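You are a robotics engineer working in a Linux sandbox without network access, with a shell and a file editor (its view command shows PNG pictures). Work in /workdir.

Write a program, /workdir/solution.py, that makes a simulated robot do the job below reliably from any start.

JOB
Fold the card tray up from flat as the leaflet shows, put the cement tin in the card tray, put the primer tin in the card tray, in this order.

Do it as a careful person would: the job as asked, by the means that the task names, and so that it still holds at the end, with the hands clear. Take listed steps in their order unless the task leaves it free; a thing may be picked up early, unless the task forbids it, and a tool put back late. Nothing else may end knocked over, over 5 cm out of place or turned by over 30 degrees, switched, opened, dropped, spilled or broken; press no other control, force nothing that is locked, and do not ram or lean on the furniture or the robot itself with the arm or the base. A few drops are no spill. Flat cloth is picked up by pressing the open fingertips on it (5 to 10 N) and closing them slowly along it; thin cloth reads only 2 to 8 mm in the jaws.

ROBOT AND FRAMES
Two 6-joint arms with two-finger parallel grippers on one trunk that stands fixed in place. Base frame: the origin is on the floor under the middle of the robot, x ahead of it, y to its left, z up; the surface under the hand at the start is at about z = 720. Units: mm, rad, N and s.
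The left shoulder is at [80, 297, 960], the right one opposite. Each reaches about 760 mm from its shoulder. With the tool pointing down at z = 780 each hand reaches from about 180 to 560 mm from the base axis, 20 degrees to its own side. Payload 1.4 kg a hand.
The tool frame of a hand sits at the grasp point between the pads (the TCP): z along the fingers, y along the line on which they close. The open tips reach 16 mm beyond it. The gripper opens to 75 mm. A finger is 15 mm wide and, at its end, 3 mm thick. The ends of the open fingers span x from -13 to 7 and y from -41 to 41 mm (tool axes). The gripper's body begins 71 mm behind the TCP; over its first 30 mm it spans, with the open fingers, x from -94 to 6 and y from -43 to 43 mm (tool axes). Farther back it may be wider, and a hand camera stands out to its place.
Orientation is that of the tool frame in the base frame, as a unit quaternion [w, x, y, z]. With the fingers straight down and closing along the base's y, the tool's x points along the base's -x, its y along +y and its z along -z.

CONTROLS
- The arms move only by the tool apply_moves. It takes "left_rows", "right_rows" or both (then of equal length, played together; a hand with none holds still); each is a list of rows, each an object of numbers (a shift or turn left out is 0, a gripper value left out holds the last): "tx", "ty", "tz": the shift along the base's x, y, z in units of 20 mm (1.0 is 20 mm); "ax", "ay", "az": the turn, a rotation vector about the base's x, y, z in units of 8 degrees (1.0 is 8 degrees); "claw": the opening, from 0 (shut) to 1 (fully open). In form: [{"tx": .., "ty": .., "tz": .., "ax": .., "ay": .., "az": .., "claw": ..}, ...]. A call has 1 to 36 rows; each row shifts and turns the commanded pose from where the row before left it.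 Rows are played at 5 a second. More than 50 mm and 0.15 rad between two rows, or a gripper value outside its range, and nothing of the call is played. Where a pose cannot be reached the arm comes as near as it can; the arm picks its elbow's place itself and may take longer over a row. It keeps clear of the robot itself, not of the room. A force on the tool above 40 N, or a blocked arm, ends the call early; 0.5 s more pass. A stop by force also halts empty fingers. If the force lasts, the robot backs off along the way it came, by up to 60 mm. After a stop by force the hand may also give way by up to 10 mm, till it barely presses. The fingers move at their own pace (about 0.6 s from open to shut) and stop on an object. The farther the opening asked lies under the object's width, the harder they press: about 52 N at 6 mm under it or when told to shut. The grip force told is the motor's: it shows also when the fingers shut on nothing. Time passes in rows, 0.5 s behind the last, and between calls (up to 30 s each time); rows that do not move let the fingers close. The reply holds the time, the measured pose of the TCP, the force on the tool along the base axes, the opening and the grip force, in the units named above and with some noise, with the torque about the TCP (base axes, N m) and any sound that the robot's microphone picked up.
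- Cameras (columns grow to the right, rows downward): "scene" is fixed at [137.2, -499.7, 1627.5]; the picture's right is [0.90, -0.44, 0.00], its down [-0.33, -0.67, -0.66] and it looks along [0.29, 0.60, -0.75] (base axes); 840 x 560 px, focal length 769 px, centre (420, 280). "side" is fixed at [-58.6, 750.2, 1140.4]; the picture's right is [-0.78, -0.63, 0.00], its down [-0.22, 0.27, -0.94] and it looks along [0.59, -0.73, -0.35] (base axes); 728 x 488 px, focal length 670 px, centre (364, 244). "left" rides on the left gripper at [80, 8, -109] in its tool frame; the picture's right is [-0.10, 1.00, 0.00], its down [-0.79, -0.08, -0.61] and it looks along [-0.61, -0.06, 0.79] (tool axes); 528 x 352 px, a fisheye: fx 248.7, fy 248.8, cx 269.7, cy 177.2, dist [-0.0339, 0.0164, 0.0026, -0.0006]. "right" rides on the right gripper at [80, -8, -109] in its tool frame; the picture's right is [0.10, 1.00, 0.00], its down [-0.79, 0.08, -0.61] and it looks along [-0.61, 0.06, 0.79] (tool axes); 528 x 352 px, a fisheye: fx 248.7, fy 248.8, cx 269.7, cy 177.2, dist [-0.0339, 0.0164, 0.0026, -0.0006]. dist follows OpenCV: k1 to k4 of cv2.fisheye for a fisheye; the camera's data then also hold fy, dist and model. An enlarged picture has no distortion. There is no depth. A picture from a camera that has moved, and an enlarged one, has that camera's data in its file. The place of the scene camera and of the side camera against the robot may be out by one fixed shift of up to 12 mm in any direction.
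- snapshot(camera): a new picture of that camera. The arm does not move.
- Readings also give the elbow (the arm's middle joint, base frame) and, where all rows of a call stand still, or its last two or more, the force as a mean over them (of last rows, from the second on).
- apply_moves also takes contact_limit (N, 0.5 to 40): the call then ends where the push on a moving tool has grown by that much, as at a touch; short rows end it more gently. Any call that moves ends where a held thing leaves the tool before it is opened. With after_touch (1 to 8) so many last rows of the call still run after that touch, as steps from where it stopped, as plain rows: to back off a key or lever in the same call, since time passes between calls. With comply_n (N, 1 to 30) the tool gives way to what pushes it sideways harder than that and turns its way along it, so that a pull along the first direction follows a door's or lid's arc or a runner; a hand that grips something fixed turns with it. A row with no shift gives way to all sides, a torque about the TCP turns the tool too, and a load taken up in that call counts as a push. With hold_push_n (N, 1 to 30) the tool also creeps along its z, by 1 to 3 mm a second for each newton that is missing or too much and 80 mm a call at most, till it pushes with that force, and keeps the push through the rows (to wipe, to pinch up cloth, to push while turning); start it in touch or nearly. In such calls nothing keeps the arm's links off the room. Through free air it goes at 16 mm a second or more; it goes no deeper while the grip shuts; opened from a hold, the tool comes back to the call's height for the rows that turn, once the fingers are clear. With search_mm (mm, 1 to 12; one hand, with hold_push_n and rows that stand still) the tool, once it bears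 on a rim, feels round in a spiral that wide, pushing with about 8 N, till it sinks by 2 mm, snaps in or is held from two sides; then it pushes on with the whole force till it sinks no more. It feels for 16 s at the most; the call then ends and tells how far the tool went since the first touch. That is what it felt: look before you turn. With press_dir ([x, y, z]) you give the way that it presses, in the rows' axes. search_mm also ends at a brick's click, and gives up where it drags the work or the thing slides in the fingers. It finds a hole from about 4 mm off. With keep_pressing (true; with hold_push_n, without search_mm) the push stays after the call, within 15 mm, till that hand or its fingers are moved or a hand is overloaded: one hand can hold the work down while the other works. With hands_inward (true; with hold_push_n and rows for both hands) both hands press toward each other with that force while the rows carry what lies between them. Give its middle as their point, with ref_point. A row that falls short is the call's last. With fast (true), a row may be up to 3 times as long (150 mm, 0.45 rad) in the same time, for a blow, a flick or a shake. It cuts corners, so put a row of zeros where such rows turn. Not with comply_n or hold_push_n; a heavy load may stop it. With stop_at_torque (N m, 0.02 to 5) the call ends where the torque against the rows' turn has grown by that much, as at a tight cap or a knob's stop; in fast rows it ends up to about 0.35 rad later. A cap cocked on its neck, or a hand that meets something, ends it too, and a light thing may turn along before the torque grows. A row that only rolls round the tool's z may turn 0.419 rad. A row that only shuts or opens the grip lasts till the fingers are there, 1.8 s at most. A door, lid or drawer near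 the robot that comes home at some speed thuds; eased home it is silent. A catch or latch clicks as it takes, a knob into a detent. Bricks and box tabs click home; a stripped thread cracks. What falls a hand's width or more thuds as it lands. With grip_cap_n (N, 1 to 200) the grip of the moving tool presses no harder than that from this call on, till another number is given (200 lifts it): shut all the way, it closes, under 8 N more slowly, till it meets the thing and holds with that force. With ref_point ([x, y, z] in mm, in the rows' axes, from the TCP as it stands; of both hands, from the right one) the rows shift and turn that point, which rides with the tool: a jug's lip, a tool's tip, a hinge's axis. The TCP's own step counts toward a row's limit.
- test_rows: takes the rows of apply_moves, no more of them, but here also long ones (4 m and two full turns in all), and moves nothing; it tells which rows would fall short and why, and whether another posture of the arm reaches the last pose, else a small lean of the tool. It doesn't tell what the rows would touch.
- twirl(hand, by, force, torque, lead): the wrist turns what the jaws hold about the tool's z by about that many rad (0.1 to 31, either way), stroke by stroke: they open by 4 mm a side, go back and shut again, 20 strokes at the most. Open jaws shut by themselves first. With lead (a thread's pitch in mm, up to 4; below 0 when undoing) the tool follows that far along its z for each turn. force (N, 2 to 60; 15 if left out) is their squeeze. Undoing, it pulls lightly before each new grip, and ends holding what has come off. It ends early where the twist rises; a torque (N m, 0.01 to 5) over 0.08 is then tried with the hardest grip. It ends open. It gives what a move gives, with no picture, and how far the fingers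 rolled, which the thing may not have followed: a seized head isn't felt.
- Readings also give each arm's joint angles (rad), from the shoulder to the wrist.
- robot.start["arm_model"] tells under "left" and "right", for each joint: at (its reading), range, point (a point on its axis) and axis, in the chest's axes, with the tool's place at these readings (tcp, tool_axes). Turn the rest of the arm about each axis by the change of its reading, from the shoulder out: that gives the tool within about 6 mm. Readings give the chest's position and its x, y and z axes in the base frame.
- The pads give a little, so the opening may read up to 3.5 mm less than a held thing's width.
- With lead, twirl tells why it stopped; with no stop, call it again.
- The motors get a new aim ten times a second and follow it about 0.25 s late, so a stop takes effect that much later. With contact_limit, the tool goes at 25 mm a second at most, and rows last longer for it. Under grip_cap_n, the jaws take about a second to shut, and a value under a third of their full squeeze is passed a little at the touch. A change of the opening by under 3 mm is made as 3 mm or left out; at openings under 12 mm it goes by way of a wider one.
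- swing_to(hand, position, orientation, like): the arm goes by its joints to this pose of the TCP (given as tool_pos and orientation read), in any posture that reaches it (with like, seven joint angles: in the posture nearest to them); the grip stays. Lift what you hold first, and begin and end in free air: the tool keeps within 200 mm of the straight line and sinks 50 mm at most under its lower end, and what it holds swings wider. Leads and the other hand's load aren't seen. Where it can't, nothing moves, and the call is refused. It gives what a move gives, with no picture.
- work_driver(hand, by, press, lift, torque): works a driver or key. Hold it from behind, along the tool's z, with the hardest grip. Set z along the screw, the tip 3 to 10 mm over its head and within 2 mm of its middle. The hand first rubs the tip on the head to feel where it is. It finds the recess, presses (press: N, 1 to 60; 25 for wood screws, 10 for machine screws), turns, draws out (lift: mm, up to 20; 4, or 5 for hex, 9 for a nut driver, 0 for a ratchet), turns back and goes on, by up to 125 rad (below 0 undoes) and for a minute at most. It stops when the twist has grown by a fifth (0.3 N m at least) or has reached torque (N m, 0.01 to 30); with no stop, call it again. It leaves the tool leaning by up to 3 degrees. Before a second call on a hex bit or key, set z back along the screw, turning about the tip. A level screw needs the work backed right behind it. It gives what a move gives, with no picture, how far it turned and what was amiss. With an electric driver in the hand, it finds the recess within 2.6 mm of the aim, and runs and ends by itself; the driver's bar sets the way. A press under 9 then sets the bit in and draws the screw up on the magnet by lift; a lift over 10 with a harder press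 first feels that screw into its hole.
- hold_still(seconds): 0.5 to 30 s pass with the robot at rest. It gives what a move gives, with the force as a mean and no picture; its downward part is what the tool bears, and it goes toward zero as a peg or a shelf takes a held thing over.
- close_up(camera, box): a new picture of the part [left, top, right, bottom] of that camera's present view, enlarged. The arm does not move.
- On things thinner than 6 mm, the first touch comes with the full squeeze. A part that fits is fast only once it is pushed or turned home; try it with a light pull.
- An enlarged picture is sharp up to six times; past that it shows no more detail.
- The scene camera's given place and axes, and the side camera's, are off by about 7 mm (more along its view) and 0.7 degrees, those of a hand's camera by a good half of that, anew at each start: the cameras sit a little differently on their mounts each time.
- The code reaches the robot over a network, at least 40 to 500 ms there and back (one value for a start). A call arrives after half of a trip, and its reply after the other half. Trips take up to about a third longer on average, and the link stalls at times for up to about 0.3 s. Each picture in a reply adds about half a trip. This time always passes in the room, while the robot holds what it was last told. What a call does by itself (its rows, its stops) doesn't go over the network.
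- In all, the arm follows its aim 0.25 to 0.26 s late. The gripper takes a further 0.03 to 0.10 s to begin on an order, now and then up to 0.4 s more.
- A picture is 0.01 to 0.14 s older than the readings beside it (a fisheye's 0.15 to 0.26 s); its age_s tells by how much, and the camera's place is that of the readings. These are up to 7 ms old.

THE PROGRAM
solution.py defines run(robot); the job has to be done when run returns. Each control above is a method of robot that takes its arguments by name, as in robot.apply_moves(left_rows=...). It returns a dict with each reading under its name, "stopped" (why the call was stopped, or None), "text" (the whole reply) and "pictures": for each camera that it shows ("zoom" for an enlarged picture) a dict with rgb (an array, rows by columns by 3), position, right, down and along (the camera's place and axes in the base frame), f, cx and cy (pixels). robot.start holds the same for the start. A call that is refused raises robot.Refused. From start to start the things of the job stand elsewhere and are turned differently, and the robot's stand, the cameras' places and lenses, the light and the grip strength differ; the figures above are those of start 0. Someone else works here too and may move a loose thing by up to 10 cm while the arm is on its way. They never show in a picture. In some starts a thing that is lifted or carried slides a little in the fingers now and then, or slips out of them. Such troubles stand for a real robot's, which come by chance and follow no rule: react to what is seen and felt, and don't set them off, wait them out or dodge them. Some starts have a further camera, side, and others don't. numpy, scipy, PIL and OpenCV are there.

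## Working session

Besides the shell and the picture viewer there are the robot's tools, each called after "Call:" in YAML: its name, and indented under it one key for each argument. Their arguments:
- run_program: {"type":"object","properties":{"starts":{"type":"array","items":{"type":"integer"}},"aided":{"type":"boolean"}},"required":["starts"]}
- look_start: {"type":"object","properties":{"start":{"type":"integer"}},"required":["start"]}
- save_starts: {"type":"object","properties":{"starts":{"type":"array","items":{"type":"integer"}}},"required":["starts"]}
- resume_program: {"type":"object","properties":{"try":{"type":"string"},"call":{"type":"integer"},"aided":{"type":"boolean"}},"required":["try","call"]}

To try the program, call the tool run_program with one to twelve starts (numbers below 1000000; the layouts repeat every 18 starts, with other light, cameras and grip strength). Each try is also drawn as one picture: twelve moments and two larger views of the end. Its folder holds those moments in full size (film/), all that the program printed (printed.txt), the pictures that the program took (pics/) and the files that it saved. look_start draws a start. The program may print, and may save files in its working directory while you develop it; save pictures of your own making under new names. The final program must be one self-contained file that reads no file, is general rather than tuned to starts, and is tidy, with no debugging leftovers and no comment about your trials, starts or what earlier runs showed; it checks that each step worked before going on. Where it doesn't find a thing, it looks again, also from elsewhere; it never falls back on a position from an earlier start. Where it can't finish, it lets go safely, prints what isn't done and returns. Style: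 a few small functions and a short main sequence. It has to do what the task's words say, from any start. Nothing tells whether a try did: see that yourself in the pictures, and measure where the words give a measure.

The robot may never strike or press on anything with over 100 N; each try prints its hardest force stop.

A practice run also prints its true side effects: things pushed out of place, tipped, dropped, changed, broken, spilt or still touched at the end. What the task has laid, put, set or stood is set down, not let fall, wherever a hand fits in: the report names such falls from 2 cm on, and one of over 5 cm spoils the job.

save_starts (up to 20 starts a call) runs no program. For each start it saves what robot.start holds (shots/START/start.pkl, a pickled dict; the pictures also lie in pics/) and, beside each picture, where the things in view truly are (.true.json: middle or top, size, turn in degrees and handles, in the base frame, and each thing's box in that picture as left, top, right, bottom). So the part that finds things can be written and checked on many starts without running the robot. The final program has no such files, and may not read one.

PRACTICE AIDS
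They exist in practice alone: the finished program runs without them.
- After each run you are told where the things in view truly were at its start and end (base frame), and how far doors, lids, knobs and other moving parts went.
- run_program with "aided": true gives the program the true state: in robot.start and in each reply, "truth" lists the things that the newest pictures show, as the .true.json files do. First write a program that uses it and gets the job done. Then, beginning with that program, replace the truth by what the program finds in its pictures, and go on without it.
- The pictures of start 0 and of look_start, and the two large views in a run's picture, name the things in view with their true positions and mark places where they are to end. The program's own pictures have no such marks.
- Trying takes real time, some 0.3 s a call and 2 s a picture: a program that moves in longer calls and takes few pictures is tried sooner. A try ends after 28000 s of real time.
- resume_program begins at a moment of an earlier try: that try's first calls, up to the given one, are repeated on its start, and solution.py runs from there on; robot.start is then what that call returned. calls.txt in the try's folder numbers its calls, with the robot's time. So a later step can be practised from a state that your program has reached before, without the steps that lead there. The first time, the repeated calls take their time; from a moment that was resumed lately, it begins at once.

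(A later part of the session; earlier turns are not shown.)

```bash
cd /workdir; cat dev/world.py; cat dev/m.py; ls runs | tail -12; ls runs/045_start17; cat runs/045_start17/printed.txt | head -30; cat dev/e29.py
```

```text
PLACE, LIFT, ANGLES = slice(0, 3), slice(3, 6), slice(6, 18)
ERROR = {'left': slice(18, 27), 'right': slice(27, 36), 'scene': slice(36, 42), 'side': slice(42, 48)}
STIFFNESS = np.array([80, 80, 80, 10, 10, 10.0])
ARM_SIGMA = np.array([1.0, 1.5, 1.5, 4, 3, 3, 12, 12, 8])
class Hand:
    """One arm. Poses given to it and returned by it are true poses of the fingertips' middle."""
    def __init__(self, world, name):
        self.world, self.name = world, name
        self.chain = Chain(world.robot.start, name)
        self.mount = None
        self.seen_at = self.joints()
        self.aim = self.read()
    def get(self, key):
        return self.world.reply[f'{self.name}_{key}']
    def joints(self):
        return np.array(self.get('joint angles'))[self.chain.use]
    def read(self):
        return pose(qmat(self.get('orientation')), self.get('tool_pos'))
    def correction(self, q, error):
        p0, R0 = self.chain.forward(q)[:2]
        p, R = self.chain.forward(q + np.radians(error[:6]))[:2]
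        return pose(R, p + error[6:]) @ np.linalg.inv(pose(R0, p0))
    def tip(self):
        return self.correction(self.joints(), self.world.x[ERROR[self.name]]) @ self.read() @ TIP
    def command_for(self, tip, q=None, load=(0, 0, 0), at=(0, 0, 0)):
        """The command under which the fingertips come to tip while their point at exerts the force load."""
        error = self.world.x[ERROR[self.name]]; offset = np.radians(error[:6])
        T = tip @ np.linalg.inv(TIP)
        q = self.chain.inverse(T[:3, 3] - error[6:], T[:3, :3], (self.joints() if q is None else q) + offset, offset)
        if q is None:
            return None, None
        axes, points = self.chain.forward(q)[2:]
        give = np.cross(axes, apply(tip, at) - error[6:] - points) @ load / 1000 / STIFFNESS
        p, R = self.chain.forward(q - offset + give)[:2]
        return pose(R, p), q - offset
    def steps(self, T, step, deg):
        shift, turn = T[:3, 3] - self.aim[:3, 3], rv(T[:3, :3] @ self.aim[:3, :3].T)
        n = int(max(1, np.ceil(np.linalg.norm(shift) / step), np.ceil(np.linalg.norm(turn) / deg)))
        self.aim = T
        return [dict(zip(('tx', 'ty', 'tz', 'ax', 'ay', 'az'), (np.r_[shift / 20, turn / 8] / n).tolist())) for _ in range(n)]
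    def rows(self, tips, claw=None, step=25, deg=7, load=(0, 0, 0), at=(0, 0, 0)):
        rows, q = [], None
        for tip in tips:
            T, q = self.command_for(tip, q, load, at)
            if T is None:
                raise Trouble(f'the {self.name} hand cannot reach {tip[:3, 3].round()}')
            rows += self.steps(T, step, deg)
        if claw is not None:
            rows[0]['claw'] = claw / 75
        return rows
    def play(self, rows, **options):
        for i in range(0, len(rows), 36):
            reply = self.world.call('apply_moves', **{self.name + '_rows': rows[i:i + 36]}, **options)
            if reply['stopped'] or 'out of reach' in reply['text']:
                self.aim = self.read()
                return False
        return True
    def move(self, *tips, claw=None, step=25, deg=7, rest=0, load=(0, 0, 0), at=(0, 0, 0), **options):
        return self.play(self.rows(tips, claw, step, deg, load, at) + [{}] * rest, **options)
    def travel(self, tip, claw=None, rest=0):
        """Go to tip with all joints turning evenly."""
        goal = self.command_for(tip)[1]
        if goal is None:
            raise Trouble(f'the {self.name} hand cannot reach {tip[:3, 3].round()}')
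        rows, q = [], self.joints()
        for step in np.linspace(q, goal, 2 + int(np.abs(goal - q).max() / 0.1))[1:]:
            p, R = self.chain.forward(step)[:2]
            rows += self.steps(pose(R, p), 40, 8.4)
        if claw is not None:
            rows[0]['claw'] = claw / 75
        return self.play(rows + [{}] * rest)
    def settle(self, tip, tries=2, within=1.0):
        """Go to tip in free air, making up for the sag and friction of the joints."""
        self.move(tip, step=15, rest=1)
        for _ in range(tries):
            want, self.aim = self.aim, self.read()
            if np.linalg.norm(apply(want, TIP[:3, 3]) - apply(self.aim, TIP[:3, 3])) < within:
                self.aim = want
                break
            self.play(self.steps(want, 10, 5) + [{}])
    def grip(self, opening, cap=200, rest=2):
        return self.play([{'claw': opening / 75}] + [{}] * rest, grip_cap_n=cap)
TIP = pose(p=(0, 0, 16))
class Trouble(Exception):
    pass
class World:
    """What is known of the card and of the errors of the arms and cameras: a mean x and a covariance."""
    def __init__(self, robot):
        self.robot, self.reply = robot, robot.start
        self.lenses = {c: {k: v for k, v in p.items() if k != 'rgb'} for c, p in robot.start['pictures'].items()}
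        self.x = np.zeros(48)
        self.cov = np.diag(np.r_[30, 30, 10, np.full(15, 0.01), ARM_SIGMA, ARM_SIGMA, [8, 8, 8, 0.5, 0.5, 0.5] * 2] ** 2)
        self.hands = {h: Hand(self, h) for h in ('left', 'right')}
        self.fixed = [c for c in ('scene', 'side') if c in robot.start['pictures']]
        for h, hand in self.hands.items():
            hand.mount, quality = fit_mount(View(robot.start['pictures'][h]), hand.read(), hand.get('opening'))
    def call(self, control, **arguments):
        reply = getattr(self.robot, control)(**arguments)
        if 'left_tool_pos' in reply:
            self.reply = reply
        self.n = getattr(self, 'n', 0) + 1
        if control not in ('snapshot', 'close_up'):
            with open('log.txt', 'a') as f:
                for h in ('left', 'right'):
                    if h + '_rows' in arguments:
                        rows = arguments[h + '_rows']
                        d = np.sum([[r.get(k, 0) for k in ('tx', 'ty', 'tz', 'ax', 'ay', 'az')] for r in rows], 0) * [20, 20, 20, 8, 8, 8]
                        t = self.hands[h].tip()
                        print(self.n, h[0], len(rows), d, [round(r['claw'] * 75) for r in rows if 'claw' in r], {k[:6]: v for k, v in arguments.items() if 'rows' not in k and k != 'press_dir'}, '->', t[:3, 3], (t[:3, 2] * 57.3).round(), 'F', np.round(reply[h + '_wrist_force']), 'o', reply[h + '_opening'], reply[h + '_gripper_force'], (reply['stopped'] or '')[:60], file=f)
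        if reply['stopped']: print('  STOP', reply['stopped'][:150])
        for l in reply['text'].split('\n'):
            if not l.startswith(('stops so', 'time', 'left_', 'right_', 'chest', 'left joints', 'right joints', 'truth', 'stopped')) and control != 'snapshot' and control != 'close_up': print('  NOTE', l[:200])
        if 'truth' in reply and reply['truth']: self.truth = {t['name']: t for t in reply['truth']}
        return reply
    def frame(self):
        return pose(rot(Z, self.x[2]), (self.x[0], self.x[1], TABLE))
    def poses(self, x=None):
        x = self.x if x is None else x
        return panel_poses(x[PLACE], dict(zip(HINGES, x[ANGLES])), x[LIFT])
    def camera(self, name, view, x):
        if name in self.hands:
            hand = self.hands[name]
            return hand.correction(hand.joints(), x[ERROR[name]]) @ hand.read() @ hand.mount
        return view.T @ nudge(x[ERROR[name]])
    def forget(self, index, sigma, value=None):
        index = np.arange(48)[index]
        if value is not None: self.x[index] = value
        self.cov[index, :] = self.cov[:, index] = 0
        self.cov[index, index] = np.square(sigma)
    def expect(self, hinge, angle, sigma):
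        self.forget([6 + HINGES.index(hinge)], sigma, angle)
    def angle(self, hinge):
        return self.x[6 + HINGES.index(hinge)]
    def flip(self):
        """Name the card's parts as seen from its other side."""
        order = np.arange(48)
        order[ANGLES] = [6 + HINGES.index((n[0], *(-k for k in n[1:]))) for n in HINGES]
        self.x, self.cov = self.x[order], self.cov[np.ix_(order, order)]
        self.x[2] = (self.x[2] + 270) % 360 - 90
    def loosen(self, shift, turn):
        self.cov[PLACE, PLACE] += np.diag(np.square([shift, shift, turn]))
    def update(self, views, reaches=(12, 8, 5, 3, 2)):
        """Fit everything to the card's edges in these views; returns the share of the edges that fit."""
        for name, hand in self.hands.items():
            if name in views:
                moved = min(1.0, 0.1 + np.linalg.norm(hand.joints() - hand.seen_at))
                self.cov[ERROR[name], ERROR[name]] += np.diag(np.r_[[0.2] * 6, [1.0] * 3] ** 2) * moved
                hand.seen_at = hand.joints()
        x, information = self.x.copy(), np.linalg.inv(self.cov)
        for reach in reaches:
            blocks = {}
            for name, view in views.items():
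                found = rim_matches(view, self.camera(name, view, x), self.poses(x), reach)
                if found: blocks[name] = found
            for _ in range(2):
                H, g, errors = information.copy(), information @ (x - self.x), []
                steps = [self.poses(x + 0.01 * np.eye(48)[i]) for i in range(18)]
                now = self.poses(x)
                for name, found in blocks.items():
                    view, T = views[name], self.camera(name, views[name], x)
                    edge, normal = (np.concatenate([m[k] for m in found]) for k in (2, 3))
                    def miss(poses, T):
                        return ((view.pixels(np.concatenate([apply(poses[m[0]], m[1]) for m in found]), T) - edge) * normal).sum(1)
                    r = miss(now, T); J = np.zeros((len(r), 48))
                    for i in range(18):
                        J[:, i] = (miss(steps[i], T) - r) / 0.01
                    for i in range(48)[ERROR[name]]:
                        J[:, i] = (miss(now, self.camera(name, view, x + 0.01 * np.eye(48)[i])) - r) / 0.01
                    w = 1 / (1 + (r / (reach / 3)) ** 2) / max(reach / 3, 1.2) ** 2
                    H += J.T @ (J * w[:, None]); g += J.T @ (w * r); errors.append(r)
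                x = x - np.linalg.solve(H, g)
        self.x, self.cov = x, np.linalg.inv(H)
        self.blocks = blocks
        self.quality = {n: (int((np.abs(r) < 1.2).sum()), sum(m[4] for m in blocks[n])) for n, r in zip(blocks, errors)}
        return self.quality
    def look(self, *cameras, tag=None, **options):
        views = {c: View(self.call('snapshot', camera=c)['pictures'][c]) for c in cameras}
        q = self.update(views, **options)
        if tag:
            for c, v in views.items():
                cv2.imwrite(f'{tag}_{c}.jpg', draw(v, self.camera(c, v, self.x), dict(poses=self.poses(), matches=[self.blocks.get(c, [])]), scale=2 if c in self.hands else 1))
        return q
    def begin(self):
        views = {c: View(p) for c, p in self.robot.start['pictures'].items()}
        place, score = find_blank([views[c] for c in self.fixed])
        self.x[PLACE] = place
        self.update({c: views[c] for c in self.fixed})
        return self.update({'left': views['left']}, (30, 20, 12, 8, 5, 3, 2))
#!/usr/bin/env python3
"""montage: m.py out cols width files..."""
import sys
from PIL import Image, ImageDraw
out, cols, w = sys.argv[1], int(sys.argv[2]), int(sys.argv[3]); fs = sys.argv[4:]
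h = w * 2 // 3
im = Image.new('RGB', (w * cols, h * ((len(fs) + cols - 1) // cols)))
for i, f in enumerate(fs):
    a = Image.open(f).convert('RGB'); s = min(w / a.width, h / a.height)
    a = a.resize((int(a.width * s), int(a.height * s)), Image.LANCZOS)
    ImageDraw.Draw(a).text((3, 3), f.split('/')[-1][:-4], fill=(255, 0, 255))
    im.paste(a, ((i % cols) * w, (i // cols) * h))
im.save(out)
036_start17
037_start17
038_start17
039_start17
040_start17
041_start17
042_start17
043_start0
043_start6
043_start9
044_start17
045_start17
calls.txt
ck_tray.pkl
film
film.png
log.txt
pics
printed.txt
solution.py
z0.jpg
z1.jpg
z2.jpg
moved [423 227 772] -71.0 t9 bw=89 fw=89 lbe=89 lfe=89 liw=87 low=89 lwt=91 riw=87 row=89 rwt=92 | r [-85.9 -49.9  59.9] z[  2. -44. -37.] F[ 4.  4. -2.] o8.8
free [426 229 721] -73.0 t0 bw=89 fw=89 lbe=89 lfe=89 liw=87 low=89 lwt=91 riw=87 row=89 rwt=91 | r [-67.  -53.3 170.3] z[  4. -49. -29.] F[ 2.  1. -1.] o29.9
checkpoint tray 307
{'stopped': None, 'text': 'every row is in reach', 'every row is in reach': '', 'truth': [{'name': 'card tray', 'centre': [426.0, 229.0, 721.0], 'size': [216.0, 103.0, 3.0], 'yaw': -73.0, 'tilt': 0, 'foot_top_z': [720.0, 723.0]}, {'name': 'cement tin', 'centre': [475.0, -132.0, 764.0], 'size': [52.0, 52.0, 70.0], 'yaw': 69.0, 'tilt': 0, 'foot_top_z': [729.0, 799.0]}, {'name': 'card tray inside', 'top': [430.0, 230.0, 723.0], 'size': [172.0, 76.0], 'yaw': -73.0}, {'name': 'primer tin', 'centre': [382.0, -96.0, 764.0], 'size': [52.0, 52.0, 70.0], 'yaw': 69.0, 'tilt': 0, 'foot_top_z': [729.0, 799.0]}, {'name': 'tin board', 'centre': [429.0, -114.0, 724.0], 'size': [100.0, 200.0, 9.0], 'yaw': 69.0, 'tilt': 0, 'foot_top_z': [720.0, 729.0]}, {'name': 'card tray left wall top', 'centre': [395.0, 329.0, 769.0], 'moves': 'turns',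 'axis': [0.95, 0.3, 0.0], 'pivot': [393.0, 333.0, 769.0], 'now': 91.8, 'shut_open': [90.0, 0.0]}, {'name': 'card tray left outer wall', 'centre': [394.0, 332.0, 746.0], 'moves': 'turns', 'axis': [0.95, 0.3, 0.0], 'pivot': [394.0, 332.0, 721.0], 'now': 89.4, 'shut_open': [90.0, 0.0]}, {'name': 'card tray left front ear', 'centre': [366.0, 320.0, 744.0], 'handles': [[383.0, 326.0, 741.0]], 'moves': 'turns', 'axis': [0.01, 0.0, -1.0], 'pivot': [345.0, 314.0, 746.0], 'now': 89.4, 'shut_open': [90.0, 0.0]}, {'name': 'card tray left inner wall', 'centre': [396.0, 326.0, 746.0], 'handles': [[396.0, 325.0, 730.0]], 'moves': 'turns', 'axis': [0.95, 0.3, 0.0], 'pivot': [395.0, 326.0, 769.0], 'now': 87.4, 'shut_open': [90.0, 0.0]}, {'name': 'card tray left back ear', 'centre': [423.0, 338.0, 744.0], 'handles': [[406.0, 333.0, 741.0]], 'moves': 'turns', 'axis': [0.01, 0.0, 1.0], 'pivot': [444.0, 344.0, 746.0], 'now': 89.4, 'shut_open': [90.0, 0.0]}, {'name': 'card tray right wall top', 'centre': [457.0, 128.0, 769.0], 'moves': 'turns', 'axis': [-0.95, -0.3, 0.0], 'pivot': [458.0, 125.0, 769.0], 'now': 91.7, 'shut_open': [90.0, 0.0]}, {'name': 'card tray right outer wall', 'centre': [458.0, 125.0, 746.0], 'moves': 'turns', 'axis': [-0.95, -0.3, 0.0], 'pivot': [458.0, 125.0, 721.0], 'now': 89.4, 'shut_open': [90.0, 0.0]}, {'name': 'card tray right inner wall', 'centre': [456.0, 132.0, 746.0], 'handles': [[456.0, 132.0, 730.0]], 'moves': 'turns', 'axis': [-0.95, -0.3, 0.0], 'pivot': [456.0, 131.0, 769.0], 'now': 87.5, 'shut_open': [90.0, 0.0]}, {'name': 'card tray right back ear', 'centre': [486.0, 137.0, 744.0], 'handles': [[469.0, 132.0, 741.0]], 'moves': 'turns', 'axis': [-0.01, 0.0, -1.0], 'pivot': [507.0, 144.0, 746.0], 'now': 89.4, 'shut_open': [90.0, 0.0]}, {'name': 'card tray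 front wall', 'centre': [377.0, 213.0, 746.0], 'moves': 'turns', 'axis': [-0.3, 0.95, 0.0], 'pivot': [377.0, 213.0, 721.0], 'now': 89.4, 'shut_open': [90.0, 0.0]}, {'name': 'blue t-shirt', 'centre': [463.0, -406.0, 765.0], 'corners': [[544.0, -311.0, 725.0], [418.0, -288.0, 730.0], [376.0, -491.0, 788.0], [558.0, -509.0, 735.0]], 'top_z': 861.0, 'own_corners': [[563.0, -450.0, 722.0], [530.0, -431.0, 721.0], [560.0, -366.0, 750.0], [560.0, -381.0, 724.0]], 'lies_open': 0.12, 'neck': [405.0, -384.0, 798.0]}], 'pictures': {}}
def run(robot):
    w = restore(robot); L, R = w.hands['left'], w.hands['right']
    for n, a in (('outer', 90), ('top', 83), ('inner', 96)): w.expect((n, 1), a, 1)
    def top(h): return w.frame() @ pose(aim(-Z, -X), (103, 0, h))
    L.travel(top(75), claw=30); L.settle(top(57), tries=1)
    L.move(top(51), load=(0, 0, -13), step=6, rest=2)
    L.move(top(55), top(100)); L.move(pose(DOWN, (330, 450, 920)))
    grip = np.linalg.inv(w.frame()) @ at_end(w, -105, -12, 14)
    R.move(w.frame() @ grip, rest=1); R.move(flat(400, 200, 110) @ grip, step=12, rest=1); w.x[:3] = 400, 200, 110; see(w, 'moved', R)
    let_go(R, 30); see(w, 'free', R); R.move(up(R.tip(), 60)); checkpoint(w, 'tray')
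    R.travel(pose(DOWN, (330, -150, 930)), claw=75, rest=2); w.call('snapshot', camera='right'); w.call('snapshot', camera='scene')
    tin = np.array([475, -132, 729.0]); az = unit(tin - (60, -300, 729))
    t = np.radians(40); T = pose(aim(az * np.sin(t) - Z * np.cos(t), -Z), tin + 35 * Z)
    R.travel(T @ pose(p=(0, 0, -130)), rest=2); w.call('snapshot', camera='right')
    R.move(T @ pose(p=(0, 0, -65)), rest=2); w.call('snapshot', camera='right')
    zoom(w, 'scene', tin + 35 * Z, 60, 'z0'); zoom(w, 'right', tin + 35 * Z, 60, 'z1'); zoom(w, 'side', tin + 35 * Z, 160, 'z2')
    r = robot.test_rows(right_rows=[dict(tx=-12)]); print({k: v for k, v in r.items() if 'left' not in k and 'right' not in k})
```

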